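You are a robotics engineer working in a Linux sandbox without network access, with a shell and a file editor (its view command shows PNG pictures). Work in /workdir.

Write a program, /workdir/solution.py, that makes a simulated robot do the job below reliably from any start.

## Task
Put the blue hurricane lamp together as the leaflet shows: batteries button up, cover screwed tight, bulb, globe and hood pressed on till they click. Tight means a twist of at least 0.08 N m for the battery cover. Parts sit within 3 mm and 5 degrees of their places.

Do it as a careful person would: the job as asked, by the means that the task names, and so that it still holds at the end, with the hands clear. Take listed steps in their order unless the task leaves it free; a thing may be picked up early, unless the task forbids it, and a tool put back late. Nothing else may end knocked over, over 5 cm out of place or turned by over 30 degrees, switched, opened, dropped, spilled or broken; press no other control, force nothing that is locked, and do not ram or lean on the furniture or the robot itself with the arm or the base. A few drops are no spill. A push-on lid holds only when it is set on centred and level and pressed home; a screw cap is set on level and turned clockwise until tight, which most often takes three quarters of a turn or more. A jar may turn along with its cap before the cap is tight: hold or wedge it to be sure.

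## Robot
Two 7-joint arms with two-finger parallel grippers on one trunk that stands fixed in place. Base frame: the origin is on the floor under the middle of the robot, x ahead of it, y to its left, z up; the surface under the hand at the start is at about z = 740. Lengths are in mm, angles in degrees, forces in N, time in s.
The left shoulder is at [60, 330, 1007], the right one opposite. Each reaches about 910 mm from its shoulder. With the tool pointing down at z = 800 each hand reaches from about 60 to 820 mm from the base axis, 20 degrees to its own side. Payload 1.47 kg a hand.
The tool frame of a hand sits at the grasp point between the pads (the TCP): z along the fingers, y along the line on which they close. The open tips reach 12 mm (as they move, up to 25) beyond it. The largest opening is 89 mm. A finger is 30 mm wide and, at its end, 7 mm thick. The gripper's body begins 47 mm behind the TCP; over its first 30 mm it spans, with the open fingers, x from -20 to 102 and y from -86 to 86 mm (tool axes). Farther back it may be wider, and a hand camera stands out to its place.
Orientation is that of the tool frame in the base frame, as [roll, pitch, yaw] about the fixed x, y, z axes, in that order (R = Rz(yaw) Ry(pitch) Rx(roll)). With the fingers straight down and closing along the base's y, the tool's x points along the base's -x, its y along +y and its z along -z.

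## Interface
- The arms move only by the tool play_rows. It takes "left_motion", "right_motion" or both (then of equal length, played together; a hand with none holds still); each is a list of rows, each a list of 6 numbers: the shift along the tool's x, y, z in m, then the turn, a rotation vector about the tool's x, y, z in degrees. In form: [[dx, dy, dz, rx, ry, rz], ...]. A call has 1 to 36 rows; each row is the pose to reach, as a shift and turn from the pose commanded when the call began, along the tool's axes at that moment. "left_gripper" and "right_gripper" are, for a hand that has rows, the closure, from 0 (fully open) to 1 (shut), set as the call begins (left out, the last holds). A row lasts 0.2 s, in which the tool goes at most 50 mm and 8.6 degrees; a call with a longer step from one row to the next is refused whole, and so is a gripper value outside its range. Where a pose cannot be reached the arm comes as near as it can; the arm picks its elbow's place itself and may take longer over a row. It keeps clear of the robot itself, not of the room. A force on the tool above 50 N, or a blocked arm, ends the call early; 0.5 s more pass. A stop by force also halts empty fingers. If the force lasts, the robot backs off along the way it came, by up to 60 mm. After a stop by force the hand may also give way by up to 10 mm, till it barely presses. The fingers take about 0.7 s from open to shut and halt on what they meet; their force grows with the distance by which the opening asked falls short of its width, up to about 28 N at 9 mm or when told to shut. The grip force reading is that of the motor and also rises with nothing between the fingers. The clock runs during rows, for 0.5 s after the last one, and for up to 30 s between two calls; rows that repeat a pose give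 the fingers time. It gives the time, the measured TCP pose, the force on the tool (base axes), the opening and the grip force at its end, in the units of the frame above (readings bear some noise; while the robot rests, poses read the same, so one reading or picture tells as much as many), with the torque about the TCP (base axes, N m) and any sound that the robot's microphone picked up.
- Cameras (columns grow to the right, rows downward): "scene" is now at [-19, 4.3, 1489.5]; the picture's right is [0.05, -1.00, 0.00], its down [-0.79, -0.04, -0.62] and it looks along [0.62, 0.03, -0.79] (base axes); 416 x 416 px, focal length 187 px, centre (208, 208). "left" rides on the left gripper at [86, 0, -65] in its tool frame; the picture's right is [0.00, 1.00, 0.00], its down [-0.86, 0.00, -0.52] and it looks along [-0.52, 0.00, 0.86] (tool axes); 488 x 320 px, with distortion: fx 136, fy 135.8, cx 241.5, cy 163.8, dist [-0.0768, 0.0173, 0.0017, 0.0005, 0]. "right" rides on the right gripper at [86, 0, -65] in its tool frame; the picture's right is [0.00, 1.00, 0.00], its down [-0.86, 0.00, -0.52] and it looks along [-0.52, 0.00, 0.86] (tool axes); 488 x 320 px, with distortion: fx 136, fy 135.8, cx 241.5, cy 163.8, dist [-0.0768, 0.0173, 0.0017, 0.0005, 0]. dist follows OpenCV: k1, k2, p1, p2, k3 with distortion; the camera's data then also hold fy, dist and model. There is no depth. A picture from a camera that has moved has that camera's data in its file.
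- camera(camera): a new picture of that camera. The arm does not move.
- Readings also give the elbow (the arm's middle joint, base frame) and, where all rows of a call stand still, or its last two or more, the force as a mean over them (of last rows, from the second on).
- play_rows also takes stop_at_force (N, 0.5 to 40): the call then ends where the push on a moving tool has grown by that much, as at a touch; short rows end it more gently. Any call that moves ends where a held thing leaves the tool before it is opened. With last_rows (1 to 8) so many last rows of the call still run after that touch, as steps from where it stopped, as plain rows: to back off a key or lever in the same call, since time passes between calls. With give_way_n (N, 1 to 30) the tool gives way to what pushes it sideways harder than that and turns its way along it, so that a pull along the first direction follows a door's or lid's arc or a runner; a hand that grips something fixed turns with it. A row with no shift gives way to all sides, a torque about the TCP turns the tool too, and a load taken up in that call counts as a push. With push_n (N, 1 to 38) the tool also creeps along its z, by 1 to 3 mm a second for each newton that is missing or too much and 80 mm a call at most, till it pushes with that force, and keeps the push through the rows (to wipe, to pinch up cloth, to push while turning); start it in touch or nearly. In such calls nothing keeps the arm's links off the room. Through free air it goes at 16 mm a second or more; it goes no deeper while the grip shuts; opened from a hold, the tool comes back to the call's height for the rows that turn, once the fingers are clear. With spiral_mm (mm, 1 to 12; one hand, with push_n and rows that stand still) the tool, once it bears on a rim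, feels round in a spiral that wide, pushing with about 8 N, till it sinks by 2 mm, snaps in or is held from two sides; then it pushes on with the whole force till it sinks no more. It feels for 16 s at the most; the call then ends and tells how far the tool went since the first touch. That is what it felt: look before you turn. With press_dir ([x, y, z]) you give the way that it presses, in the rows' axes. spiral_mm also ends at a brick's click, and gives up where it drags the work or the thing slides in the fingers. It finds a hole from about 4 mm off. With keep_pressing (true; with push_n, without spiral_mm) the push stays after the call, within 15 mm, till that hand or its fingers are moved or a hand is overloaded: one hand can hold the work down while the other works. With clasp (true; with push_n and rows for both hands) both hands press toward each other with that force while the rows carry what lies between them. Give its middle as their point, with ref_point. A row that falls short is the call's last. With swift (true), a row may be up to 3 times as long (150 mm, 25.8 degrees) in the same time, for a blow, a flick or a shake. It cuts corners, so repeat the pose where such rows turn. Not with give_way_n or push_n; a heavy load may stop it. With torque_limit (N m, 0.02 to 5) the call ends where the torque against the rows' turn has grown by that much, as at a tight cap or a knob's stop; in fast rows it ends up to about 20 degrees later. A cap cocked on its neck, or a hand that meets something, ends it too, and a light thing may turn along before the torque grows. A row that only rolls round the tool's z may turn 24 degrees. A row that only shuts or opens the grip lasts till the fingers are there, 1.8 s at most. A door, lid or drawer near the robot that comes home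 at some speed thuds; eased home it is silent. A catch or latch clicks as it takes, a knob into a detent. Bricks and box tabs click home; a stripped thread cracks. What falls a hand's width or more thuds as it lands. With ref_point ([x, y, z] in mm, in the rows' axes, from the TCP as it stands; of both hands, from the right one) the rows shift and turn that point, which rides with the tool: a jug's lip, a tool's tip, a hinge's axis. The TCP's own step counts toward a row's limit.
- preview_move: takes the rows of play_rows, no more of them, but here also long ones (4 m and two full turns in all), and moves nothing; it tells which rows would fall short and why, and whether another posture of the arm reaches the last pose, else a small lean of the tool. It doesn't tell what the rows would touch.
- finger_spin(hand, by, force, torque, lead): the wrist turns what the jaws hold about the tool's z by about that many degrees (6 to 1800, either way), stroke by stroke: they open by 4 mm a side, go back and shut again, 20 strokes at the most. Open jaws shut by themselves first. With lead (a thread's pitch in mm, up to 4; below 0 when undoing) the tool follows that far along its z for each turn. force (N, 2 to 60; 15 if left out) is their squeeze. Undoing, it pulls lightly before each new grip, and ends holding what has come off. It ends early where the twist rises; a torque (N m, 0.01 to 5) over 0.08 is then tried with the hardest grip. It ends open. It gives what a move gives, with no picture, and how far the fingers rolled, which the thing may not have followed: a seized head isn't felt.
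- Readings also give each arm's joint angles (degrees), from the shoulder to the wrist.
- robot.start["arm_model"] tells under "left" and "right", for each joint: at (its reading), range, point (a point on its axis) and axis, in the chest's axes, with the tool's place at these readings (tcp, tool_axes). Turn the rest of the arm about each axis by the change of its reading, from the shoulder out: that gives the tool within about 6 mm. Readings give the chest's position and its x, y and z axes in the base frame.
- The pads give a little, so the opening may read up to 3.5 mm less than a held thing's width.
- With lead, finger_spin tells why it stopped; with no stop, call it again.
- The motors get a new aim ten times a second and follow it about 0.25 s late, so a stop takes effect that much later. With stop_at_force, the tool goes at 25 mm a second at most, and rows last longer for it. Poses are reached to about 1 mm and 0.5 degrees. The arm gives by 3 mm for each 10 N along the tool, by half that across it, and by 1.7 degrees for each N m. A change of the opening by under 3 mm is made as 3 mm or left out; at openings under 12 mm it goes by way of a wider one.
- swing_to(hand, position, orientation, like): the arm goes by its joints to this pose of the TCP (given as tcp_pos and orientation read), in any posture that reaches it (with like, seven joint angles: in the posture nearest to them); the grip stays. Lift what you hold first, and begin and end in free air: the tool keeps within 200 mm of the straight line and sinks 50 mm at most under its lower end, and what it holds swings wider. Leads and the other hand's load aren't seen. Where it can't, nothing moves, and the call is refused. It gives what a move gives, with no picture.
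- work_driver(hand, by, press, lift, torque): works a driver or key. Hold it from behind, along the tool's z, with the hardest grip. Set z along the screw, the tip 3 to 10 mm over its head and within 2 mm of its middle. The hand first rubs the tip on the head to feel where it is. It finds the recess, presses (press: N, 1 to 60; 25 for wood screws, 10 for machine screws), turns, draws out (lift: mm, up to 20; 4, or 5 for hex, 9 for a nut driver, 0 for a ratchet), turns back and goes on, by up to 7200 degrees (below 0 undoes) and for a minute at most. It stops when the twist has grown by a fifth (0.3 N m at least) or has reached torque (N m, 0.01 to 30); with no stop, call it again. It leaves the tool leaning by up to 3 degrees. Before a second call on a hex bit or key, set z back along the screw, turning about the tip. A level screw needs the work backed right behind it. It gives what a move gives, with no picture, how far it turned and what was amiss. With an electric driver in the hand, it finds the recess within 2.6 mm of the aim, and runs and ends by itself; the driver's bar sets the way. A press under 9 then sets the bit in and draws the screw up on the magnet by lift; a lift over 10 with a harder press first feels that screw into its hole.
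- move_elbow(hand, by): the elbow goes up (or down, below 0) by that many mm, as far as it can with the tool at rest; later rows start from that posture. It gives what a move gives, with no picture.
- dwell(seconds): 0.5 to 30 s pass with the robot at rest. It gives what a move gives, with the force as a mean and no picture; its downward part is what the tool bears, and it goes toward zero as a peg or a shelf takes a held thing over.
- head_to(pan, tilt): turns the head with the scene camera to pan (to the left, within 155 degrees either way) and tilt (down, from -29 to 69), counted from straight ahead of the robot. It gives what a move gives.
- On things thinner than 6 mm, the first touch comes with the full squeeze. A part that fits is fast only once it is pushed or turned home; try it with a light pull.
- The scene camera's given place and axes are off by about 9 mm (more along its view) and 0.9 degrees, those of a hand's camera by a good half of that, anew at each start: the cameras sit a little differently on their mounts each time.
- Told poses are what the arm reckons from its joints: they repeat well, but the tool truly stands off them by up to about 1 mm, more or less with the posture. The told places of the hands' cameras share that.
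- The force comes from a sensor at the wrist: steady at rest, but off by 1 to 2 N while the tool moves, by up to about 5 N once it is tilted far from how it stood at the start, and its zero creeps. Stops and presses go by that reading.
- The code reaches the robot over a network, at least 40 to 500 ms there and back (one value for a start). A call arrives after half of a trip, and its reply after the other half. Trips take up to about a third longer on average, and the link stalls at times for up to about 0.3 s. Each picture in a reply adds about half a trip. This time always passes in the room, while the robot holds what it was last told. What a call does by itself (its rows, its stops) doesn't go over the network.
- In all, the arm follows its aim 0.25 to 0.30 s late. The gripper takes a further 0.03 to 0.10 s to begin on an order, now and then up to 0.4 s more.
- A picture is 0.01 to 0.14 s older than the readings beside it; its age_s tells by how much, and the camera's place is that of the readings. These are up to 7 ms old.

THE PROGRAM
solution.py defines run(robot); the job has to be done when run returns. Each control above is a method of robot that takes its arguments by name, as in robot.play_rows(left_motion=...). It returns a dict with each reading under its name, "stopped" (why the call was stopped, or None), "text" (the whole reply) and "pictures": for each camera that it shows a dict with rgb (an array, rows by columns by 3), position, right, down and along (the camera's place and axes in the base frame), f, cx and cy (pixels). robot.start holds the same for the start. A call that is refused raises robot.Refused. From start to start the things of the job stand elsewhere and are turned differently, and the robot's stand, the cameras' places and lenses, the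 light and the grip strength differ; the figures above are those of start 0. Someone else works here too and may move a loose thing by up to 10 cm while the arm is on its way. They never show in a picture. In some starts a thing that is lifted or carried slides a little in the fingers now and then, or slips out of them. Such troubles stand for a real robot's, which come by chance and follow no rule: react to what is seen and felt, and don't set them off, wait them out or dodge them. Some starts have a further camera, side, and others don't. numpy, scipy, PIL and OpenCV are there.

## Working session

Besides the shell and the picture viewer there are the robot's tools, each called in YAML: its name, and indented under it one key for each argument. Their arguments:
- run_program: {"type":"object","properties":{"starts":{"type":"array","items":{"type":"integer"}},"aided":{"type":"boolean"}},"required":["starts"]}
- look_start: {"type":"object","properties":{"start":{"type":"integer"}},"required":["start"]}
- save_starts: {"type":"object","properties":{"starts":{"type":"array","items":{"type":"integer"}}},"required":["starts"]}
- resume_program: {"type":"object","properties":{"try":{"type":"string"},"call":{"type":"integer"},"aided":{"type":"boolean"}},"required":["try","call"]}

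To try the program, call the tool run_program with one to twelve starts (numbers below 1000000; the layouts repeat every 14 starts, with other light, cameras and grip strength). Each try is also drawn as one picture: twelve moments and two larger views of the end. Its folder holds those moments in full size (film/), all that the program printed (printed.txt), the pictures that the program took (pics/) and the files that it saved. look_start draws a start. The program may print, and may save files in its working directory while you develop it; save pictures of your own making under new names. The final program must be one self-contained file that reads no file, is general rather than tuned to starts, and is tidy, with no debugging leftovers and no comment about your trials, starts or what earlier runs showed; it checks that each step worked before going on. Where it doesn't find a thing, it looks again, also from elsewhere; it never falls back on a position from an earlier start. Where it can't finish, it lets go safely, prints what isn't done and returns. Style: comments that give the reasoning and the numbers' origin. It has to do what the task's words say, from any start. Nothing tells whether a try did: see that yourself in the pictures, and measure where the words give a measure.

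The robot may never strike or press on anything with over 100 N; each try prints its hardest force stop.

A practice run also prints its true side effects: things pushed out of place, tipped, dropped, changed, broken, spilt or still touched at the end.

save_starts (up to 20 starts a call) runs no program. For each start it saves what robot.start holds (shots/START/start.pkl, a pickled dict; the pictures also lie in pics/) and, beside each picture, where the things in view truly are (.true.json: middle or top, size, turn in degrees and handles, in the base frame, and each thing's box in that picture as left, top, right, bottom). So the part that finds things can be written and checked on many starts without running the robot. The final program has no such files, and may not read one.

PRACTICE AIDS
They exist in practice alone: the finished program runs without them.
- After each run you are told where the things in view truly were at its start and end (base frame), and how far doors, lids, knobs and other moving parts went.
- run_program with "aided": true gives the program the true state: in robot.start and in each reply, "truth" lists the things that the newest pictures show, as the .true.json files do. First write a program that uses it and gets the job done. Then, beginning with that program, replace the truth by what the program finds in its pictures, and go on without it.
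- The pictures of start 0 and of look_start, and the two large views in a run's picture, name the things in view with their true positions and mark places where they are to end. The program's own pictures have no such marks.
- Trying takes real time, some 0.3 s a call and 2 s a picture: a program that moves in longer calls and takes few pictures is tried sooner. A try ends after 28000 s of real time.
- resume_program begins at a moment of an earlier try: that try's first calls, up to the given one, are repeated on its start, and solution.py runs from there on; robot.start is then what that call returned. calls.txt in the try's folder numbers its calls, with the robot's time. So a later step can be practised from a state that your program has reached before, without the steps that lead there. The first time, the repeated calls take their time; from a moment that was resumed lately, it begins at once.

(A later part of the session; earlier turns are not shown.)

```bash
cd /workdir; cat src/p6_job.py
```

```text
# ------------------------------------------------------------------------------ the job

# Nothing on the table is taller than the leaflet (265 mm), so this is safe before any look.
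UNSEEN = np.full(CELLS.shape[:2], TABLE + 270)
# Distant pictures leave a mount 2 to 3 mm off along the view; each close one may trim it.
MOUNT_TRIM = np.array([1.5, 1.5, 1.5, 0.03, 0.03, 0.03])
# Where each hand looks from: x, y from the middle of the work toward its side, and twist.
VANTAGES = [(540, 230, 90), (610, 80, 0), (510, 0, -80), (560, 160, -130)]
ERRANDS_PER_STEP = 8


class Job:
    def __init__(self, robot):
        self.arms = [Arm(robot, "left"), Arm(robot, "right")]
        self.to_do = list(LEAFLET)
        self.wells = [pose(well, spin(UP * bearing(well))) for well in WELLS]
        self.lamp, self.loose = Part(BASE, np.eye(4)), []
        self.relief, self.table = UNSEEN, None
        self.calibrated = self.surveyed = False
        self.errands = self.setbacks = 0

    @property
    def parts(self):
        return [self.lamp, *self.loose]

    def terrain(self, without=None):
        relief = self.relief
        if without in self.loose and self.setbacks > 2:
            # What seems to lie right by the part may be a mere shadow, and the fingers feel
            # their way down in any case.
            near = np.linalg.norm(CELLS - without.middle[:2], axis=-1) < 60
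            relief = np.where(near & (relief <= TABLE + 20), TABLE, relief)
        return Terrain(relief, [part for part in self.parts if part is not without])

    def travel(self, arm, goal, terrain=None):
        points = body(arm.grip) if arm.grip else hand_points(round(float(arm.read("width"))))
        arm.follow(arm.route(arm.tool, goal, terrain or self.terrain(), points))

    def go_home(self, arm):
        self.travel(arm, arm.home)
        arm.reset_posture()

    # ---- finding things

    def tour(self, arm, lap):
        """Pictures of the table from above; each further lap takes them from elsewhere."""
        views, terrain, points = [], Terrain(UNSEEN, []), hand_points(FULL_OPENING)
        for x, y, twist in VANTAGES:
            place = np.array([x - 70 * lap, 90 + y * arm.side, 1060])
            camera = bearing(place - arm.shoulder) + twist * arm.side * (-1) ** lap
            # The camera looks 31 degrees off the fingers; the tilt takes back some of that.
            goal = above(facing(place, camera, spin(UP * camera) @ [0, -10, 0]), terrain, points)
            way = arm.route(arm.tool, goal, terrain, points)
            if arm.can_follow(way):
                arm.follow(way)
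                views.append(arm.look())
        self.go_home(arm)
        return views

    def calibrate(self, views):
        """Finds how the cameras sit on their mounts from the three large blue parts, which
        must come out at the same places on the table in all pictures."""
        mounts, marks = [arm.mount for arm in self.arms], []
        for mount in mounts:
            mount[:] = 0
        for shape in (BASE, COVER, HOOD):
            marks += [part for part in guesses(views, shape, marks, slack=5) if apart(part, marks)][:1]
        fit(views, marks, reaches=(10, 8, 8, 6, 6, 4, 4, 3), mounts=mounts)
        for view in views:
            view.mask_hand()

    def survey(self):
        """Finds the lamp, the loose parts and what else is on the table."""
        wanted = Counter([self.lamp.shape] + [step.shape for step in self.to_do])
        views = []
        # A part agrees by 0.6 to 0.9, or less where it glints; a look-alike by under 0.45.
        # A doubtful find is better than none: it is checked from close by before any grip.
        for lap, least in enumerate((0.5, 0.45, 0.38)):
            for arm in self.arms:
                views += self.tour(arm, lap)
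            if not self.calibrated:
                self.calibrate(views)
            table, found = table_top(views), []
            # The large and the colourful first, as they then explain part of the pictures;
            # and twice, since of two parts side by side only one may stand out at first.
            for shape in [self.lamp.shape, COVER, HOOD, BATTERY, GLOBE, BULB] * 2:
                if count := wanted[shape] - sum(part.shape is shape for part in found):
                    found += find(views, shape, count, found, table,
                                  self.parts if self.calibrated else (), least)
            if len(found) == wanted.total():
                break
        found.sort(key=lambda part: part.shape is not self.lamp.shape)
        if not found or found[0].shape is not self.lamp.shape:
            raise Setback("the lamp's base is not to be seen")
        fit(views, found, reaches=(3, 2, 2),
            mounts=[] if self.calibrated else [arm.mount for arm in self.arms])
        self.lamp, *self.loose = found
        self.table, self.relief = table, survey_relief(views, table, found)
        self.calibrated = self.surveyed = True

    def check_surroundings(self, view, known):
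        """Any part close by and in plain view has to be where it was last seen."""
        for part in self.parts:
            sight = part.middle - view.frame[:3, 3]
            if np.linalg.norm(sight) < 300 and view.shows(part.hull, view.project(part.hull)).all():
                edges = view.edges(part, known)
                if len(edges.points) > 30 and view.scan(edges, SHIFTS[4:-4, 4:-4]).max() < 0.25:
                    raise Setback(f"the {part.shape.name} is no longer where it was")

    def sight(self, arm, part=None):
        """Corrects the place of a part on the table, and that of the one in the hand, from
        one picture: the camera's own error is then the same for both. Tells whether enough
        of the former was in view."""
        view, load = arm.look(), arm.load if arm.grip else None
        known = [*self.parts, load] if load else self.parts
        if part and len(view.edges(part, known).points) < (30 if load else 10):
            part = None
        targets, play = [target for target in (part, load) if target], {}
        if part:
            nudge(view, part, known, SHIFTS)
        if load:
            axes, freedom = play[load] = in_hand(view, load)
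            nudge(view, load, known, SHIFTS[2:-2, 2:-2] * (freedom[:3] > 1) @ axes.T)
        fit([view], targets, [other for other in known if other not in targets], play=play)
        # Against the room instead of the table, a pale part may show too poorly to go by.
        if load and agreement([view], load, known) > 0.45:
            arm.grip = arm.grip._replace(held=inverse(arm.tool) @ load.frame)
        if part and agreement([view], part, known) < 0.35:
            raise Setback(f"the {part.shape.name} is no longer where it was")
        if part and not load:
            fit([view], [part], known, (4, 3, 2), mounts=[arm.mount], mount_play=MOUNT_TRIM)
        if self.surveyed:
            self.check_surroundings(view, known)
        return part is not None

    # ---- choosing what to do

    def best_first(self, options):
        """By cost; after setbacks with some chance in it, so as not to repeat the same try."""
        chance = np.random.default_rng(self.setbacks).random(len(options)) * self.setbacks
        return [options[k] for k in np.argsort([option.cost for option in options] + chance)][:20]

    def seats(self, step):
        if step.shape is BATTERY:
            return [self.lamp.frame @ well for well in self.wells]
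        return turns(shifted(self.lamp.frame, UP * step.seat))

    def deliveries(self, step):
        """Each arm and grip that can put the part on the lamp, with its best ways to do so."""
        terrain = self.terrain(without=self.lamp)
        return [(arm, grip, puts) for arm in self.arms for grip in step.grips
                if (puts := holds(arm, grip, self.seats(step), terrain)[:4])]

    def direct(self, part, deliveries, terrain):
        return [Errand(pick.cost + put.cost, arm, part, grip, pick, put)
                for arm, grip, puts in deliveries
                for pick in holds(arm, grip, turns(part.frame), terrain)[:4] for put in puts]

    def stopovers(self, step, terrain):
        """Ways for the part to rest on bare table where both arms reach well, each with the
        cost of going on from there. Failing a way on, more upright counts as progress."""
        shape, deliveries, found = step.shape, self.deliveries(step), []
        room = ndimage.distance_transform_edt(self.table & (terrain.levels[0] <= TABLE)) * CELL
        merit = np.minimum(room, 90) - 0.4 * np.linalg.norm(CELLS - (500, 20), axis=-1)
        merit[room < np.hypot(shape.radius, shape.height / 2) + 10] = -np.inf
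        for _ in range(4):
            place = CELLS.reshape(-1, 2)[merit.argmax()]
            if merit.max() == -np.inf:
                break
            merit[np.linalg.norm(CELLS - place, axis=-1) < 70] = -np.inf
            for tilt, headings in shape.rests:
                # Nothing is stood on its head, nor the bulb on its pin.
                for heading in headings[::2] if tilt < 180 and (tilt or shape is not BULB) else ():
                    part = Part.resting(shape, place, heading, tilt)
                    costs = [errand.cost for errand in self.direct(part, deliveries, terrain)]
                    found.append((min(costs, default=100 + tilt), part))
        return found

    def set_downs(self, arm, grip, stopovers, terrain):
        """These end 4 mm over the table, as the fingertips may reach as low as the part."""
        return [hold._replace(cost=hold.cost + onward) for onward, part in stopovers
                for hold in holds(arm, grip, turns(shifted(part.frame, 4 * UP)), terrain)[:1]]

    def indirect(self, part, step, terrain):
        stopovers, found = self.stopovers(step, terrain), []
        for arm, grip in itertools.product(self.arms, step.grips + step.spares):
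            if picks := holds(arm, grip, turns(part.frame), terrain)[:2]:
                puts = sorted(self.set_downs(arm, grip, stopovers, terrain), key=lambda put: put.cost)
                found += [Errand(pick.cost + put.cost, arm, part, grip, pick, put)
                          for pick in picks for put in puts[:2]]
        return found

    def choose(self, step):
        """What to fetch and how: straight to the lamp if possible, else to a stopover, from
        where the other hand or a better grip takes it on."""
        parts = [(part, self.terrain(without=part)) for part in self.loose if part.shape is step.shape]
        if not parts:
            raise Setback(f"the {step.shape.name} is not to be seen")
        whole, deliveries = self.terrain(), self.deliveries(step)
        for straight in (True, False):
            options = [errand for part, terrain in parts
                       for errand in (self.direct(part, deliveries, terrain) if straight
                                      else self.indirect(part, step, terrain))]
            for errand in self.best_first(options):
                if feasible(errand.arm, [(errand.pick.tool, hand_points(errand.grip.opening)),
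                                         (errand.put.tool, body(errand.grip))], whole):
                    return errand
        raise Setback(f"neither hand can take the {step.shape.name} as it lies")

    def first_feasible(self, arm, options):
        terrain = self.terrain()
        return next((hold for hold in self.best_first(options)
                     if feasible(arm, [(hold.tool, body(arm.grip))], terrain)), None)

    # ---- handling

    def pick_up(self, errand):
        _, arm, part, grip, pick, _ = errand
        in_part, terrain = inverse(part.frame) @ pick.tool, self.terrain()
        arm.set_opening(grip.opening)
        hover = above(pick.tool, terrain, hand_points(grip.opening))
        self.travel(arm, hover)
        self.sight(arm, part)
        goal = part.frame @ in_part
        arm.follow([shifted(goal, UP * (hover[2, 3] - goal[2, 3]))])
        # The fingers pass the part on both sides: any touch on the way down is a surprise.
        if arm.feel(goal) and arm.tool[2, 3] > goal[2, 3] + 2.5:
            raise Setback(f"the fingers met something on the way down to the {part.shape.name}")
        arm.set_opening(0)
        if abs(arm.read("width") - grip.width) > 4:
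            arm.set_opening(grip.opening)
            raise Setback(f"the {arm.hand} hand has missed the {part.shape.name}")
        self.loose.remove(part)
        arm.grip = grip._replace(width=round(float(arm.read("width")), 1))
        arm.rise(40)
        self.sight(arm)

    def let_go(self, arm, free):
        arm.ease(free)
        part, opening = arm.load, arm.grip.opening
        arm.set_opening(opening)
        return part

    def set_down(self, arm, step):
        """Puts what the hand holds on bare table."""
        terrain = self.terrain()
        put = self.first_feasible(
            arm, self.set_downs(arm, arm.grip, self.stopovers(step, terrain), terrain))
        if put is None:
            raise Setback(f"there is no place to set the {step.shape.name} down")
        self.travel(arm, above(put.tool, terrain, body(arm.grip)))
        self.sight(arm)
        goal = put.frame @ inverse(arm.grip.held)
        arm.follow([shifted(goal, UP * (arm.tool[2, 3] - goal[2, 3]))])
        free = arm.bearing_force()
        if not arm.feel(shifted(goal, 8 * UP)):
            arm.lower(shifted(goal, -14 * UP))
        if arm.tool[2, 3] > goal[2, 3] + 6:
            raise Setback(f"something is in the way of the {step.shape.name}")
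        part = self.let_go(arm, free)
        self.loose.append(Part.resting(part.shape, part.middle, bearing(put.frame[:3, 2]),
                                       lean(put.frame[:3, 2])))

    # ---- putting on

    def gap(self, arm, step):
        """How far the part in the hand still is above its seat."""
        return arm.load.frame[2, 3] - TABLE - step.seat

    def land(self, arm, step, seat):
        """Lines the part up over its seat (a frame in the lamp's) and lowers it to a touch.
        Returns the force reading in free air."""
        def tool(height):
            return shifted(self.lamp.frame @ seat @ inverse(arm.grip.held), UP * (height - step.seat))

        terrain = self.terrain()
        hover = tool(step.rim + 60)
        # If the part hides the lamp, the camera gets to see past it once the hand draws back.
        for back in (0, 70):
            place = shifted(hover, -back * unit(hover[:3, 0] * (1, 1, 0)))
            self.travel(arm, above(place, terrain, body(arm.grip)), terrain)
            if self.sight(arm, self.lamp):
                break
        arm.follow([tool(arm.load.frame[2, 3] - TABLE)])
        if not arm.feel(tool(step.rim + 12)):
            # From this near, the picture is good to half a millimetre.
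            self.sight(arm, self.lamp)
            arm.follow([tool(step.rim + 8)])
        free = arm.bearing_force()
        arm.lower(tool(step.seat - 12))
        return free

    def slide_in(self, arm, step, free):
        """A battery sinks freely into its well from up to 1.7 mm off. If it has landed on the
        rim, it is tried on a ring of places, lifted in between so as not to drag the base."""
        landed = arm.tool
        for angle in range(0, 360, 60):
            if abs(self.gap(arm, step) - (step.rim - step.seat)) > 10:
                break
            aside = shifted(landed, spin(UP * angle) @ [2.4, 0, 0])
            arm.rise(7)
            arm.follow([shifted(aside, 4 * UP)])
            arm.lower(shifted(aside, UP * (step.seat - step.rim - 12)))
        return self.gap(arm, step) < 10

    def screw_on(self, arm, step, free):
        """The thread has a pitch of 4 mm and takes two turns, so the cover lands 8 mm high
        and a twist that rises much sooner means it is cocked. The twist asked is nearly twice
        the 0.08 N m required, and half of what would turn the loaded base on the table."""
        if self.gap(arm, step) > 18:
            return False
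        arm.ease(free + 2)
        reply = arm.call("finger_spin", hand=arm.hand, by=1080, force=30, torque=0.15, lead=4)
        rolled = abs(reply["fingers rolled"])
        if "twist" in (reply["stopped"] or "") and rolled > 450:
            return True
        arm.call("finger_spin", hand=arm.hand, by=-rolled - 90, force=30, lead=-4)
        arm.play([arm.tool], **{f"{arm.hand}_gripper": 1})
        return False

    def press_on(self, arm, step, free):
        """The latches take about 16 N and a part drops into its seat from 1 mm off. A spiral
        finds the seat from farther, but within the seat it would only drag the lamp about,
        so it comes first only where the part has plainly landed on the rim."""
        gap, clicks = self.gap(arm, step), arm.clicks
        if gap > step.rim - step.seat + 10:
            return False
        for options in [{}, {"spiral_mm": 5}, {}][int(gap > 7.5):]:
            arm.press(24, **options)
            arm.ease(free)
            if arm.clicks > clicks:
                return True
        return arm.holds_fast(free)

    def put_on(self, arm, step, frame):
        seat = inverse(self.lamp.frame) @ frame
        fasten = {BATTERY: self.slide_in, COVER: self.screw_on}.get(step.shape, self.press_on)
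        for _ in range(3):
            free = self.land(arm, step, seat)
            if fasten(arm, step, free):
                break
            print(f"The {step.shape.name} has not gone home; lining it up again.")
        else:
            raise Setback(f"the {step.shape.name} won't go home")
        self.let_go(arm, free)
        self.lamp.shape = self.lamp.shape.joined(step.shape, seat[:3, 3])
        self.wells = [well for well in self.wells if np.linalg.norm(well[:3, 3] - seat[:3, 3]) > 5]
        self.to_do.pop(0)
        self.errands = self.setbacks = 0

    def advance(self):
        """One errand toward the next step of the leaflet."""
        step = self.to_do[0]
        self.errands += 1
        if not self.surveyed:
            self.survey()
        errand = self.choose(step)
        arm = errand.arm
        self.pick_up(errand)
        # A grip that is none of the step's own may still do, but only these are known to
        # keep the hand clear of the lamp.
        put = None
        if any(abs(inverse(grip.held) @ arm.grip.held - np.eye(4))[:3, :3].max() < 0.3
               for grip in step.grips):
            put = self.first_feasible(
                arm, holds(arm, arm.grip, self.seats(step), self.terrain(without=self.lamp)))
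        if put:
            self.put_on(arm, step, put.frame)
        else:
            self.set_down(arm, step)
        self.go_home(arm)

    def recover(self):
        """After a setback: hands empty and out of the way, and nothing taken as known."""
        self.setbacks += 1
        self.surveyed = False
        for arm in self.arms:
            for _ in range(2):
                with contextlib.suppress(Setback, arm.robot.Refused):
                    if arm.grip:
                        self.set_down(arm, self.to_do[0])
            with contextlib.suppress(Setback, arm.robot.Refused):
                if arm.grip:
                    arm.feel(shifted(arm.tool, UP * (TABLE - arm.load.hull[:, 2].min())))
                    arm.set_opening(arm.grip.opening)
                self.go_home(arm)
                arm.set_opening(FULL_OPENING)


def run(robot):
    job = Job(robot)
    for arm in job.arms:
        arm.reset_posture()
    while job.to_do and job.errands < ERRANDS_PER_STEP:
        try:
            job.advance()
        except (Setback, robot.Refused) as trouble:
            print(f"Setback: {trouble}.")
            job.recover()
    if job.to_do:
        print("Not done:", ", ".join(step.shape.name for step in job.to_do))
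    else:
        print("The lamp is put together.")
```

```bash
cd /workdir; cat dev/hooks.py build.py lg.sh dev/ed.py dev/replay.py; cat dev/t20.py dev/t21.py
```

```text
# ---- dev logging
import time, traceback, pickle, builtins
np.set_printoptions(precision=1,suppress=True,linewidth=220)
LOG=[]; STATE=dict(n=0,truth=[],pics=0,clock=0)
def log(*a):
    LOG.append(' '.join(map(str,a)))
    with open('log.txt','a') as f: f.write(LOG[-1]+'\n')
def print(*a): log('PRINT',*a); builtins.print(f"[{STATE['n']}]",*a)
_call=Arm.call
def call(self,control,**k):
    t0=time.time()
    try: r=_call(self,control,**k)
    except self.robot.Refused as e: log('REFUSED',control,e); raise
    STATE['n']+=1; STATE['clock']=r.get('clock',STATE['clock'])
    if r.get('truth') and control=='camera': STATE['truth']=r['truth']
    extra=[l for l in r['text'].split('\n') if not l.startswith(('clock','left_','right_','chest','head','left joints','right joints'))] if control!='camera' else ''
    o={a:(b if not a.endswith('motion') else len(b)) for a,b in k.items() if a not in('hand','like','position','orientation','press_dir','camera')}
    log(f"#{STATE['n']} {STATE['clock']} {self.hand[0]} {control} {list(o.values())} at {self.tool[:3,3]} F {self.read('contact_force')} w {self.read('width')} j {self.read('joint angles').round().astype(int)} el {self.read('elbow')[2]:.0f}",extra or '')
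    return r
Arm.call=call
_cf=Arm.can_follow
def can_follow(self,c):
    try: t=self.robot.preview_move(**self.rows(c))['text']
    except self.robot.Refused as e: t='REFUSED '+str(e)
    STATE['n']+=1
    log('  preview',self.hand,len(c),t[:200]); return 'every row is in reach' in t
Arm.can_follow=can_follow
def _draw(v,parts,others,name):
    im=cv2.resize((255*(v.colour.clip(0,255)/255.)**.75).astype(np.uint8)[:,:,::-1],None,fx=2,fy=2,interpolation=cv2.INTER_CUBIC)
    for p in parts:
        for q in (v.edges(p,[*parts,*others]).pixels+.5)*2-.5: cv2.circle(im,(int(q[0]*8),int(q[1]*8)),4,(0,0,255),-1,cv2.LINE_AA,3)
    cv2.imwrite(name,im)
_look=Arm.look
def look(self):
    v=_look(self); STATE['view']=v; v.n=STATE['n']; return v
Arm.look=look
def _tr(p):
    c=[t for t in STATE['truth'] if p.shape.name in t['name'] and 'holder' not in t['name'] and (p.shape.name!='battery' or 'yellow' in t['name'])]
    if not c: return ''
    m=carry(p.frame,[0,0,20]) if p.shape.name=='base' else p.middle
    t=min(c,key=lambda t:np.linalg.norm(np.array(t['centre'])-m)); return f"err {m-t['centre']} at {[round(c) for c in t['centre']]} y{t['yaw']:.0f} tilt {t['tilt']}/{lean(p.axis):.0f}"
def _th(arm):
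    p=arm.load; c=[t for t in STATE['truth'] if p.shape.name in t['name'] and 'holder' not in t['name'] and (p.shape.name!='battery' or 'yellow' in t['name'])]
    if not c: return ''
    t=min(c,key=lambda t:np.linalg.norm(np.array(t['centre'])-p.middle)); return carry(inverse(arm.tool),t['centre'])
_sight=Job.sight
def sight(self,arm,part=None):
    f0=part.frame.copy() if part else None; h0=arm.grip.held.copy() if arm.grip else None
    STATE.setdefault('dump',[]).append(dict(n=STATE['n']+1,hand=arm.hand,mount=arm.mount.copy(),width=float(arm.read('width')),tool=arm.tool,held=h0,load=arm.grip and arm.grip.shape.name,part=None if part is None else self.parts.index(part),parts=[(p.shape.name,p.frame.copy()) for p in self.parts],todo=len(self.to_do),wells=[w.copy() for w in self.wells]))
    try: return _sight(self,arm,part)
    finally:
        STATE['dump'][-1]['truth']=STATE['truth']
        v=STATE['view']; ts=[t for t in (part,arm.load if arm.grip else None) if t]; o=[p for p in self.parts if p is not part]
        if part: log(f"  sight {part.shape.name} moved {part.frame[:3,3]-f0[:3,3]} {rotvec(part.frame[:3,:3]@f0[:3,:3].T)[2]:.1f} agree {agreement([v],part,ts+o):.2f}",_tr(part),'mount',arm.mount[:3])
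        if arm.grip: d=arm.grip.held; log(f"  held {arm.grip.shape.name} moved {d[:3,3]-h0[:3,3]} {rotvec(d[:3,:3]@h0[:3,:3].T)} agree {agreement([v],ts[-1],ts+o):.2f}",_tr(ts[-1]),'TRUEHELD',_th(arm))
        _draw(v,ts,o,f"fit_{STATE['n']:03d}.jpg")
Job.sight=sight
_survey=Job.survey
def survey(self):
    t0=time.process_time(); _survey(self)
    log('SURVEY',f'{time.process_time()-t0:.0f}s cpu',[a.mount for a in self.arms])
    for p in self.parts: log('   ',p.shape.name,p.middle,f'tilt {lean(p.axis):.0f} head {bearing(p.axis):.0f}')
    h=self.terrain().levels[0]; f=cv2.applyColorMap(((h-TABLE).clip(0,255)).astype(np.uint8),cv2.COLORMAP_TURBO); f[self.table&(h<=TABLE)]=90
    cv2.imwrite(f"map_{STATE['n']:03d}.png",f[::-1,::-1])
    pickle.dump(dict(relief=self.relief,table=self.table,parts=[(p.shape.name,p.frame) for p in self.parts],mounts=[a.mount for a in self.arms]),open(f"survey_{STATE['n']:03d}.pkl",'wb'))
Job.survey=survey
_choose=Job.choose
def choose(self,step):
    t0=time.process_time(); e=_choose(self,step)
    log(f"CHOOSE {step.shape.name} {e.arm.hand} grip {[g is e.grip for g in step.grips+step.spares].index(True)} cost {e.pick.cost:.1f}+{e.put.cost:.1f} pick {e.pick.tool[:3,3]} tw {e.arm.attitude(e.pick.tool)[1]:.0f} put {e.put.tool[:3,3]} tw {e.arm.attitude(e.put.tool)[1]:.0f} {time.process_time()-t0:.1f}s")
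    return e
Job.choose=choose
for _n in ('slide_in','screw_on','press_on'):
    def _w(f,_n=_n):
        def g(self,arm,step,*a):
            g0=self.gap(arm,step); r=f(self,arm,step,*a); log(f"FASTEN {step.shape.name} gap {g0:.1f} -> {self.gap(arm,step) if arm.grip else 0:.1f} {r}"); return r
        return g
    setattr(Job,_n,_w(getattr(Job,_n)))
_advance=Job.advance
def advance(self):
    pickle.dump(dict(todo=len(self.to_do),wells=self.wells,parts=[(p.shape.name,p.frame) for p in self.parts],pieces=self.lamp.shape.pieces,relief=self.relief,table=self.table,mounts=[a.mount for a in self.arms],flags=(self.calibrated,self.surveyed,self.errands,self.setbacks)),open(f"state_{STATE['n']:03d}.pkl",'wb'))
    _advance(self)
Job.advance=advance
def restore(path):
    s=pickle.load(open(path,'rb')); SH={x.name:x for x in (BASE,BATTERY,COVER,BULB,GLOBE,HOOD)}; _init=Job.__init__
    def init(self,robot):
        _init(self,robot); self.to_do=LEAFLET[-s['todo']:]; self.wells=s['wells']; self.lamp,*self.loose=[Part(SH[n],f) for n,f in s['parts']]
        self.lamp.shape=Shape('base',BLUE,BASE.rests,s['pieces'],BASE.holes); self.relief,self.table=s['relief'],s['table']
        for a,m in zip(self.arms,s['mounts']): a.mount[:]=m
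        self.calibrated,self.surveyed,self.errands,self.setbacks=s['flags']; STATE['n']=int(path.split('_')[-1][:-4])
    Job.__init__=init
_run=run
def run(robot):
    t0=time.time()
    try: _run(robot)
    except Exception: log(traceback.format_exc()); raise
    finally:
        pickle.dump(STATE.get('dump',[]),open('sights.pkl','wb')); builtins.print(f"{STATE['n']} calls, clock {STATE['clock']}, real {time.time()-t0:.0f}s")
import glob, sys
src=''.join(open(f).read() for f in sorted(glob.glob('/workdir/src/p*.py')))
if 'final' not in sys.argv:
    src+='\n\n'+open('/workdir/dev/hooks.py').read()
    for a in sys.argv[1:]: src+='\n'+open(a).read()
open('/workdir/solution.py','w').write(src); compile(src,'solution.py','exec'); print(src.count('\n'),'lines')
#!/bin/bash
grep -v "^#.*play_rows\|swing_to\|preview\|^#.*camera\|^    " runs/$1/log.txt | cut -c1-${2:-170}
def rep(p,a,b):
    p='/workdir/'+p; s=open(p).read(); assert s.count(a)==1,(p,s.count(a),a); open(p,'w').write(s.replace(a,b))
def cut(p,a,z,b):
    p='/workdir/'+p; s=open(p).read(); assert s.count(a)==1,(p,s.count(a),a); i=s.index(a); j=s.index(z,i) if z else len(s); open(p,'w').write(s[:i]+b+s[j:])
P1,P2,P3,P4,P5,P6,H='src/p1_model.py','src/p2_vision.py','src/p3_search.py','src/p4_arm.py','src/p5_plan.py','src/p6_job.py','dev/hooks.py'
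import pickle
from data import *
SHAPES={s.name:s for s in (BASE,BATTERY,COVER,BULB,GLOBE,HOOD)}
SEATS=[(COVER,30),(BULB,84.5),(GLOBE,73.5),(HOOD,151)]
def lampshape(todo,wells):
    s=BASE
    for w in WELLS:
        if not any(np.linalg.norm(x[:3,3]-w)<5 for x in wells): s=s.joined(BATTERY,w)
    for sh,z in SEATS[:max(4-todo,0)]: s=s.joined(sh,np.array([0,0,z]))
    return s
class S: pass
def sights(run):
    d=glob.glob(f'/workdir/runs/{run}*')[0] if not run.startswith('/') else run
    calls=[int(l.split()[0]) for l in open(d+'/calls.txt') if l.split()[-1]=='camera']
    pics=[f for f in sorted(glob.glob(d+'/pics/*.png'),key=lambda f:int(f.split('/')[-1].split('_')[0])) if not f.split('/')[-1].startswith('000')]
    at=dict(zip(calls[len(calls)-len(pics):],pics)); out={}
    for e in pickle.load(open(d+'/sights.pkl','rb')):
        if e['n'] not in at: continue
        s=S(); s.e=e; s.n=e['n']; s.path=at[e['n']]; s.tool=e['tool']; out[s.n]=s
    return out
def prep(s):
    e=s.e; pic=load(s.path); s.view=View(pic,e['tool'],e['width'],e['mount'].copy()); s.view.rgb=pic['rgb']; s.view.name=str(s.n)
    s.parts=[Part(lampshape(e['todo'],e['wells']) if n=='base' else SHAPES[n],f.copy()) for n,f in e['parts']]
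    s.part=None if e['part'] is None else s.parts[e['part']]
    s.load=Part(SHAPES[e['load']],e['tool']@e['held']) if e['load'] else None
    s.targets=[t for t in (s.part,s.load) if t]; s.others=[p for p in s.parts if p is not s.part]
    return s
def zoom(v,parts,others=(),sc=6,pad=12,dots=True,about=None):
    px=np.vstack([v.project(p.hull) for p in (about or parts)]); lo=np.maximum(px.min(0)-pad,0).astype(int); hi=np.minimum(px.max(0)+pad,v.size).astype(int)
    im=(255*(v.rgb/255.)**.7).astype(np.uint8)[lo[1]:hi[1],lo[0]:hi[0],::-1]
    im=cv2.resize(im,None,fx=sc,fy=sc,interpolation=cv2.INTER_CUBIC)
    if dots:
      for p in parts:
        e=v.edges(p,[*parts,*others]); lk=v.likeness(e,e.pixels[:,None])[:,0]
        for q,l in zip((e.pixels-lo+.5)*sc-.5,lk): cv2.circle(im,(int(q[0]*8),int(q[1]*8)),10,(0,255,0) if l>.5 else (0,255,255) if l>.1 else (0,0,255),-1,cv2.LINE_AA,3)
    return im
def row(ims,out='/workdir/view/a.png',cols=None):
    h=max(i.shape[0] for i in ims); w=max(i.shape[1] for i in ims)
    sheet([cv2.copyMakeBorder(i,0,h-i.shape[0],0,w-i.shape[1],0) for i in ims],cols or len(ims),out)
from replay import *
import os
def sectors(views,p,known):
    S=[[],[],[]]
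    for v in views:
        e=v.edges(p,known); l=v.likeness(e,e.pixels[:,None])[:,0]; z=carry(inverse(p.frame),e.points)[:,2]/p.shape.height
        for k,m in enumerate([z<0.25,(z>=.25)&(z<=.8),z>.8]): S[k]+=list(l[m])
    return np.array([np.mean(s) if s else np.nan for s in S])
def inside(views,p,known):
    out=[]
    for v in views:
        m=np.zeros(v.size[::-1],np.uint8); cv2.fillConvexPoly(m,cv2.convexHull(v.project(p.hull).astype(np.int32)),1)
        m=(cv2.erode(m,np.ones((3,3),np.uint8))>0)&np.isinf(v.free); out+=list(v.tone[m])
    return np.median(out,axis=0)
if __name__=='__main__':
  res={}
  for d in sorted(glob.glob('/workdir/runs/03[012]*')+glob.glob('/workdir/runs/028*')):
    for n,s in sights(d).items():
        if s.e['load'] or s.e['part'] is None: continue
        if s.e['parts'][s.e['part']][0] not in sys.argv[1:]: continue
        prep(s); nudge(s.view,s.part,s.parts,SHIFTS); fit([s.view],[s.part],s.others)
        print(d[-12:],n,s.part.shape.name,round(agreement([s.view],s.part,s.parts),2),sectors([s.view],s.part,s.parts),inside([s.view],s.part,s.parts))
from t12 import *
from t20 import sectors
D={}
for d in sorted(glob.glob('/workdir/runs/03[012]*')+glob.glob('/workdir/runs/028_start5')):
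    for f in sorted(glob.glob(d+'/survey_*.pkl'))[:5]:
        n=int(f[-7:-4]); views,sv=surveyviews(d.split('/')[-1],n,8); P=[Part(SHAPES[k],fr) for k,fr in sv['parts']]
        if n>40: P[0]=Part(lampshape(len(P)-1,[]),P[0].frame) if len(P)<=5 else P[0]
        for p in P[n>40:]:
            a=agreement(views,p,P); s=sectors(views,p,P); D.setdefault(p.shape.name,[]).append([a,np.nanmin(s)])
            if np.nanmin(s)<.55: print(d[-12:],n,p.shape.name,p.middle.round(),round(a,2),s)
for k,v in D.items(): print(k,len(v),np.percentile(v,[0,10,50],0).T)
```

```bash
cd /workdir; python3 build.py; ./lg.sh 032_start101 230 | sed -n '1,400p' | grep -n "" | sed -n '50,140p'
```

```text
1435 lines
50:  sight base moved [-1.1  0.4  0. ] 0.1 agree 0.79 err [-0.4 -1.2  0. ] at [466, 453, 760] y153 tilt 0/0 mount [ 1.4  4.3 -4.9]
51:  held bulb moved [-3.   0.  -2.4] [0.1 0.3 0.1] agree 0.54 err [ 0.1  4.8 -2.1] at [467, 443, 874] y-96 tilt 16/0 TRUEHELD [-1.9 -0.3 21.9]
52:FASTEN bulb gap 11.0 -> 9.5 False
53:PRINT The bulb has not gone home; lining it up again.
54:  sight base moved [ 3.6 -0.9  0. ] -0.0 agree 0.30 err [ 3.2 -1.2  0. ] at [466, 452, 760] y153 tilt 0/0 mount [ 1.4  4.3 -4.9]
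55:  held bulb moved [0. 0. 0.] [0. 0. 0.] agree 0.19 err [-0.3  9.9 -9. ] at [466, 441, 930] y-105 tilt 63/0 TRUEHELD [ 0.1 -0.3 13.4]
56:PRINT Setback: the base is no longer where it was.
57:  held bulb moved [0. 0. 0.] [0. 0. 0.] agree 0.19 err [ -4.2  -6.8 -10.9] at [491, 33, 838] y70 tilt 151/88 TRUEHELD [-0.8  0.3 13.4]
58:SURVEY 7s cpu [array([ 1.4,  4.3, -4.9, -0.5,  0.2, -0.4]), array([ -1.1,   6.9, -13.5,  -0.4,   0. ,   0.3])]
59:CHOOSE bulb left grip 0 cost 1.0+1.0 pick [476.6  11.6 771.6] tw -99 put [482.2 440.5 867. ] tw -42 0.1s
60:  sight bulb moved [1.6 0.4 0. ] 0.5 agree 0.71 err [1.5 0.6 0.2] at [468, -3, 751] y160 tilt 88/88 mount [ 1.4  4.4 -4.3]
61:  held bulb moved [0.3 0.  0.3] [-0.1 -0.   0.2] agree 0.63 err [0.7 0.7 0.1] at [468, -3, 791] y158 tilt 87/88 TRUEHELD [ 1.7  0.2 27.4]
62:  sight base moved [-1.1 -3.3  0. ] -3.0 agree 0.81 err [ 1.1 -0.9  0. ] at [466, 452, 760] y153 tilt 0/0 mount [ 1.4  4.4 -4.3]
63:  held bulb moved [0. 0. 0.] [0. 0. 0.] agree 0.37 err [ 0.3 -0.5  0.8] at [467, 454, 921] y-76 tilt 1/0 TRUEHELD [ 1.4 -0.  27.6]
64:  sight base moved [-0.1  0.1 -0. ] -11.8 agree 0.76 err [ 1.  -0.8  0. ] at [466, 452, 760] y153 tilt 0/0 mount [ 1.4  4.4 -4.3]
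65:  held bulb moved [0. 0. 0.] [0. 0. 0.] agree 0.39 err [ 0.4 -0.4  1.4] at [467, 452, 871] y-79 tilt 1/0 TRUEHELD [ 1.8  0.1 28. ]
66:FASTEN bulb gap 2.9 -> 2.4 True
67:CHOOSE globe left grip 11 cost 0.3+2.8 pick [743.  250.2 778. ] tw 8 put [456.3  91.4 781.7] tw -69 1.6s
68:  sight globe moved [-2.7  0.3 -0. ] -0.1 agree 0.86 err [-0.2  0.4 -0. ] at [742, 250, 769] y-21 tilt 90/90 mount [ 1.4  4.6 -5. ]
69:  held globe moved [ 0.4 -0.3  0.2] [-0.1  1.4  0.4] agree 0.77 err [ 0.3 -0.4  0. ] at [741, 250, 809] y96 tilt 90/89 TRUEHELD [-1.3 -0.3  8.1]
70:  held globe moved [-1.6  0.1 -0.7] [ 0.1  0.1 -0.2] agree 0.73 err [-0.2  1.2  0.7] at [454, 91, 844] y-3 tilt 91/90 TRUEHELD [-1.7 -0.4  8.4]
71:CHOOSE globe left grip 1 cost 0.7+1.7 pick [454.1  75.6 778.9] tw -44 put [462.  459.7 870.7] tw -103 0.1s
72:  sight globe moved [-1.9 -0.4 -0. ] 0.5 agree 0.75 err [ 0.6 -0.   0. ] at [452, 90, 769] y0 tilt 90/90 mount [ 1.4  4.4 -5. ]
73:  held globe moved [ 1.4 -0.2 -0.3] [0.1 0.3 0.2] agree 0.49 err [-0.1 -0.1  0.1] at [452, 90, 809] y0 tilt 90/90 TRUEHELD [-3.6 -0.2 16.7]
74:  sight base moved [-2.3  2.   0. ] 0.2 agree 0.79 err [0.7 1.2 0. ] at [464, 452, 760] y153 tilt 0/0 mount [ 1.4  4.4 -5. ]
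75:  held globe moved [-0.9  0.   0.4] [-0.  -0.3 -0. ] agree 0.71 err [-0.7  1.1 -1.1] at [468, 450, 938] y107 tilt 1/0 TRUEHELD [-2.8 -0.1 17.5]
76:  sight base moved [-0.7 -0.2  0. ] -0.1 agree 0.72 err [-0.  1.  0.] at [464, 452, 760] y153 tilt 0/0 mount [ 1.4  4.4 -5. ]
77:  held globe moved [-0.1 -0.3  0.9] [0.2 0.6 0.2] agree 0.77 err [ 0.   0.9 -1.1] at [465, 452, 875] y108 tilt 0/1 TRUEHELD [-3.4  0.3 17.6]
78:FASTEN globe gap -0.3 -> -1.5 True
79:CHOOSE hood left grip 0 cost 0.7+0.0 pick [606.2 -32.1 788.4] tw 3 put [464.  453.  939.4] tw -1 0.1s
80:  sight hood moved [0.6 0.3 0. ] -0.8 agree 0.81 err [0.7 0.2 0.5] at [606, -32, 763] y-60 tilt 0/0 mount [ 1.4  4.2 -4.5]
81:  held hood moved [-0.3 -0.1 -0.6] [ 0.3 -2.1  0. ] agree 0.77 err [ 1.1 -0.8  0.8] at [606, -31, 803] y-60 tilt 0/2 TRUEHELD [-0.8 -0.2 25.1]
82:  sight base moved [2.  0.6 0. ] 0.0 agree 0.77 err [ 2.  -0.4  0. ] at [464, 454, 760] y154 tilt 0/0 mount [ 1.4  4.2 -4.5]
83:  held hood moved [-0.2 -0.   0.8] [ 0.1 -0.3  0. ] agree 0.72 err [2.1 0.3 0.3] at [462, 452, 981] y-29 tilt 2/1 TRUEHELD [-1.7  0.2 25.5]
84:  sight base moved [0.  0.3 0. ] 0.1 agree 0.73 err [ 2.  -0.1  0. ] at [464, 454, 760] y154 tilt 0/0 mount [ 1.4  4.2 -4.5]
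85:  held hood moved [ 0.   0.1 -0.4] [-0.1 -0.9 -0. ] agree 0.72 err [ 2.6 -0.1  0.1] at [464, 454, 934] y-29 tilt 3/1 TRUEHELD [-1.7 -0.1 24.8]
86:FASTEN hood gap 2.1 -> 0.5 True
87:PRINT The lamp is put together.
```

```bash
cd /workdir; ./lg.sh 032_start104 230 | grep -n "" | sed -n '40,110p'
```

```text
40:  held bulb moved [-0.1  0.1 -0.1] [ 0.4  0.  -0.3] agree 0.68 err [0.  0.7 0.6] at [465, -69, 828] y-124 tilt 87/88 TRUEHELD [-5.2  0.4 18. ]
41:CHOOSE bulb right grip 1 cost 0.6+1.1 pick [480.7 -78.6 771.6] tw -48 put [505.6  51.3 867. ] tw 59 0.1s
42:  sight bulb moved [-3.5 -7.2 -0. ] -2.3 agree 0.72 err [ 0.1 -0.3  0.2] at [462, -78, 751] y-123 tilt 88/88 mount [0.1 3.  0.8]
43:  held bulb moved [0. 0. 0.] [0. 0. 0.] agree 0.32 err [-0.4  0.2 -0.5] at [462, -79, 792] y-124 tilt 87/88 TRUEHELD [-0.7 -0.  25.7]
44:  sight base moved [0.4 0.1 0. ] 0.0 agree 0.80 err [0.2 0.  0. ] at [508, 71, 760] y-149 tilt 0/0 mount [0.1 3.  0.8]
45:  held bulb moved [-0.8  0.1 -0.7] [0. 0. 0.] agree 0.61 err [ 0.6  0.2 -0.9] at [507, 71, 922] y-110 tilt 1/0 TRUEHELD [-1.1  0.4 24.6]
46:  sight base moved [ 0.1 -0.   0. ] 0.1 agree 0.82 err [ 0.3 -0.   0. ] at [508, 71, 760] y-149 tilt 0/0 mount [0.1 3.  0.8]
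47:  held bulb moved [0.  0.1 0. ] [0. 0. 0.] agree 0.60 err [ 0.6 -0.8 -1.1] at [508, 71, 874] y-110 tilt 1/0 TRUEHELD [-1.1 -0.5 24.4]
48:FASTEN bulb gap 10.0 -> -0.1 True
49:CHOOSE globe left grip 11 cost 0.3+2.0 pick [726.3 133.9 777.7] tw -35 put [537.3 -72.8 782. ] tw -23 2.3s
50:  sight globe moved [-4.6  0.1 -0. ] 2.1 agree 0.01 err [-75.4  21.5  -0. ] at [801, 114, 769] y-92 tilt 90/90 mount [  3.3   5.7 -18.6]
51:PRINT Setback: the globe is no longer where it was.
52:SURVEY 7s cpu [array([  3.3,   5.7, -18.6,   0.1,  -0.4,  -0.2]), array([ 0.1,  3. ,  0.8, -0.1, -0.5, -0.3])]
53:CHOOSE globe left grip 13 cost 0.9+2.6 pick [786.9 117.2 778.5] tw 19 put [452.  -64.9 782.5] tw 22 1.8s
54:  sight globe moved [-1.1 -0.8  0. ] 0.2 agree 0.86 err [-0.6 -0.6 -0. ] at [801, 114, 769] y-92 tilt 90/90 mount [  3.3   5.7 -18.5]
55:  held globe moved [-2.5  0.2  3.1] [ 0.1  2.3 -0.1] agree 0.81 err [-0.6  0.5  0.2] at [801, 112, 806] y-89 tilt 88/88 TRUEHELD [ 3.8  0.5 19.5]
56:  held globe moved [-2.2 -0.   1.5] [-0.1 -0.5  0.1] agree 0.82 err [-0.2  0.4 -0.1] at [466, -69, 840] y-119 tilt 90/90 TRUEHELD [ 1.4  0.4 20.8]
57:CHOOSE globe right grip 1 cost 0.7+1.1 pick [478.3 -79.3 778.5] tw -38 put [498.1  69.2 870.7] tw -46 0.2s
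58:  sight globe moved [ 2.4  2.9 -0. ] -0.4 agree 0.69 err [ 0.1 -0.1  0. ] at [469, -67, 769] y-120 tilt 90/90 mount [0.1 3.  0.8]
59:  held globe moved [0. 0. 0.] [0. 0. 0.] agree 0.40 err [-0.2 -0.1 -0.3] at [469, -67, 809] y-120 tilt 90/90 TRUEHELD [-5.  -0.2 16.8]
60:  sight base moved [ 0.7 -0.8  0. ] 0.1 agree 0.81 err [ 0.6 -1.   0. ] at [508, 71, 760] y-149 tilt 0/0 mount [0.1 3.  0.8]
61:  held globe moved [ 0.4 -0.7  2.8] [0.6 2.3 0.7] agree 0.66 err [ 0.2  0.4 -1.7] at [509, 71, 937] y16 tilt 0/2 TRUEHELD [-4.6 -0.1 17.1]
62:  sight base moved [-1.  0.  0.] 0.2 agree 0.75 err [-0.4 -1.   0. ] at [508, 71, 760] y-149 tilt 0/0 mount [0.1 3.  0.8]
63:  held globe moved [-1.2  0.7 -2.3] [-0.5 -1.8 -0.6] agree 0.78 err [ 0.  -0.3 -1.1] at [508, 69, 876] y16 tilt 3/2 TRUEHELD [-4.9 -0.1 16.7]
64:FASTEN globe gap 0.2 -> -1.1 True
65:CHOOSE hood right grip 3 cost 0.8+0.3 pick [772.7 -91.4 792.5] tw -4 put [503.5  66.6 943.5] tw -2 0.1s
66:  sight hood moved [ 0.2 -1.   0. ] 0.0 agree 0.85 err [ 1.  -1.   0.5] at [777, -90, 763] y11 tilt 0/0 mount [0.1 2.9 1.9]
67:  held hood moved [-0.5  0.2 -1.3] [-0.2 -1.6 -0.1] agree 0.74 err [ 0.3 -0.2  1. ] at [778, -91, 803] y10 tilt 0/2 TRUEHELD [-8.  -0.2 28.3]
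68:  sight base moved [0. 0. 0.] 0.0 agree 0.57 err [-0.4 -1.   0. ] at [508, 71, 760] y-149 tilt 0/0 mount [0.1 2.9 1.9]
69:  held hood moved [ 0.2  0.1 -0.2] [-0.1  0.6 -0. ] agree 0.72 err [0.5 0.2 1.1] at [507, 70, 981] y35 tilt 2/1 TRUEHELD [-8.3  0.1 28. ]
70:  sight base moved [ 0.4  0.9 -0. ] 0.0 agree 0.73 err [ 0.  -0.1  0. ] at [508, 71, 760] y-149 tilt 0/0 mount [0.1 2.9 1.9]
71:  held hood moved [ 0.4 -0.  -0.4] [0.2 0.2 0.1] agree 0.75 err [1.4 0.2 1.7] at [453, 24, 980] y35 tilt 1/1 TRUEHELD [-8.8 -0.5 27.8]
72:  sight base moved [0. 0. 0.] 0.0 agree 0.69 err [ 0.  -0.1  0. ] at [508, 71, 760] y-149 tilt 0/0 mount [0.1 2.9 1.9]
73:  held hood moved [-0.3  0.1  0.1] [ 0.1 -0.2  0. ] agree 0.71 err [1.1 0.1 0.5] at [507, 71, 933] y35 tilt 1/0 TRUEHELD [-8.3 -0.3 27. ]
74:FASTEN hood gap 2.0 -> 0.3 True
75:PRINT The lamp is put together.
```

```bash
cd /workdir; ./lg.sh 032_start101 230 | sed -n '36,52p'; grep -n "bulb" runs/032_start101/log.txt | head -40 | cut -c1-100
```

```text
  sight bulb moved [-1.2  2.   0. ] -0.6 agree 0.70 err [1.5 0.2 0.2] at [793, 33, 751] y40 tilt 88/88 mount [ 1.4  3.6 -4.7]
  held bulb moved [-0.  -0.1 -0. ] [ 0.   0.1 -0. ] agree 0.60 err [0.3 0.1 0.3] at [794, 34, 791] y56 tilt 88/88 TRUEHELD [-4.1  0.2 22.7]
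  held bulb moved [0.4 0.1 0.4] [ 0.  0. -0.] agree 0.62 err [0.8 0.5 1.5] at [486, 24, 825] y149 tilt 88/88 TRUEHELD [-5.3  0.  23.4]
CHOOSE bulb left grip 1 cost 0.8+1.8 pick [500.7  34.8 771.6] tw 51 put [456.4 470.1 867. ] tw -102 0.1s
  sight bulb moved [ 0.8 -0.3 -0. ] 0.9 agree 0.75 err [1.7 0.5 0.2] at [485, 26, 751] y136 tilt 88/88 mount [ 1.4  4.3 -4.9]
  held bulb moved [0. 0. 0.] [0. 0. 0.] agree 0.34 err [ 0.6  1.4 -1. ] at [485, 25, 792] y132 tilt 87/88 TRUEHELD [-2.2  0.9 26.4]
  sight base moved [ 0.4 -1.7  0. ] -0.0 agree 0.75 err [ 2.6 -1.1  0. ] at [465, 453, 760] y153 tilt 0/0 mount [ 1.4  4.3 -4.9]
  held bulb moved [ 0.3 -0.   0.2] [-0.  -0.3 -0. ] agree 0.51 err [0.2 0.5 1.5] at [466, 453, 920] y-99 tilt 2/0 TRUEHELD [-1.8 -0.3 27.2]
  sight base moved [-1.1 -0.1  0. ] 0.1 agree 0.79 err [ 1.5 -1.3  0. ] at [465, 453, 760] y153 tilt 0/0 mount [ 1.4  4.3 -4.9]
  held bulb moved [ 3.6 -0.   3.1] [0.  0.1 0. ] agree 0.51 err [-0.2  5.6  2. ] at [468, 451, 871] y-99 tilt 2/0 TRUEHELD [-1.9 -0.3 26.8]
FASTEN bulb gap 14.9 -> 24.5 False
PRINT The bulb has not gone home; lining it up again.
  sight base moved [ 0.2 -0.4  0. ] -0.0 agree 0.59 err [ 0.7 -1.7  0. ] at [466, 453, 760] y153 tilt 0/0 mount [ 1.4  4.3 -4.9]
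  held bulb moved [-0.5  0.  -0.4] [0.  0.2 0. ] agree 0.61 err [-0.4  8.4 -0.5] at [467, 443, 922] y-95 tilt 16/0 TRUEHELD [-2.3 -0.2 22.5]
  sight base moved [-1.1  0.4  0. ] 0.1 agree 0.79 err [-0.4 -1.2  0. ] at [466, 453, 760] y153 tilt 0/0 mount [ 1.4  4.3 -4.9]
  held bulb moved [-3.   0.  -2.4] [0.1 0.3 0.1] agree 0.54 err [ 0.1  4.8 -2.1] at [467, 443, 874] y-96 tilt 16/0 TRUEHELD [-1.9 -0.3 21.9]
FASTEN bulb gap 11.0 -> 9.5 False
40:    bulb [795.9  31.3 751.2] tilt 88 head -65
168:CHOOSE bulb left grip 21 cost 3.0+3.5 pick [790.7  42.3 770.6] tw -53 put [475.4  19.9 774.6] tw
172:  sight bulb moved [-1.2  2.   0. ] -0.6 agree 0.70 err [1.5 0.2 0.2] at [793, 33, 751] y40 tilt
178:  held bulb moved [-0.  -0.1 -0. ] [ 0.   0.1 -0. ] agree 0.60 err [0.3 0.1 0.3] at [794, 34, 79
182:  held bulb moved [0.4 0.1 0.4] [ 0.  0. -0.] agree 0.62 err [0.8 0.5 1.5] at [486, 24, 825] y14
194:CHOOSE bulb left grip 1 cost 0.8+1.8 pick [500.7  34.8 771.6] tw 51 put [456.4 470.1 867. ] tw -
198:  sight bulb moved [ 0.8 -0.3 -0. ] 0.9 agree 0.75 err [1.7 0.5 0.2] at [485, 26, 751] y136 tilt
204:  held bulb moved [0. 0. 0.] [0. 0. 0.] agree 0.34 err [ 0.6  1.4 -1. ] at [485, 25, 792] y132 t
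209:  held bulb moved [ 0.3 -0.   0.2] [-0.  -0.3 -0. ] agree 0.51 err [0.2 0.5 1.5] at [466, 453, 9
214:  held bulb moved [ 3.6 -0.   3.1] [0.  0.1 0. ] agree 0.51 err [-0.2  5.6  2. ] at [468, 451, 8
233:FASTEN bulb gap 14.9 -> 24.5 False
234:PRINT The bulb has not gone home; lining it up again.
238:  held bulb moved [-0.5  0.  -0.4] [0.  0.2 0. ] agree 0.61 err [-0.4  8.4 -0.5] at [467, 443, 9
243:  held bulb moved [-3.   0.  -2.4] [0.1 0.3 0.1] agree 0.54 err [ 0.1  4.8 -2.1] at [467, 443, 8
262:FASTEN bulb gap 11.0 -> 9.5 False
263:PRINT The bulb has not gone home; lining it up again.
267:  held bulb moved [0. 0. 0.] [0. 0. 0.] agree 0.19 err [-0.3  9.9 -9. ] at [466, 441, 930] y-105
272:  held bulb moved [0. 0. 0.] [0. 0. 0.] agree 0.19 err [ -4.2  -6.8 -10.9] at [491, 33, 838] y70
319:    bulb [468.1  -2.9 751.2] tilt 88 head 60
321:CHOOSE bulb left grip 0 cost 1.0+1.0 pick [476.6  11.6 771.6] tw -99 put [482.2 440.5 867. ] tw 
325:  sight bulb moved [1.6 0.4 0. ] 0.5 agree 0.71 err [1.5 0.6 0.2] at [468, -3, 751] y160 tilt 88
331:  held bulb moved [0.3 0.  0.3] [-0.1 -0.   0.2] agree 0.63 err [0.7 0.7 0.1] at [468, -3, 791] 
336:  held bulb moved [0. 0. 0.] [0. 0. 0.] agree 0.37 err [ 0.3 -0.5  0.8] at [467, 454, 921] y-76 
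341:  held bulb moved [0. 0. 0.] [0. 0. 0.] agree 0.39 err [ 0.4 -0.4  1.4] at [467, 452, 871] y-79 
354:FASTEN bulb gap 2.9 -> 2.4 True
```

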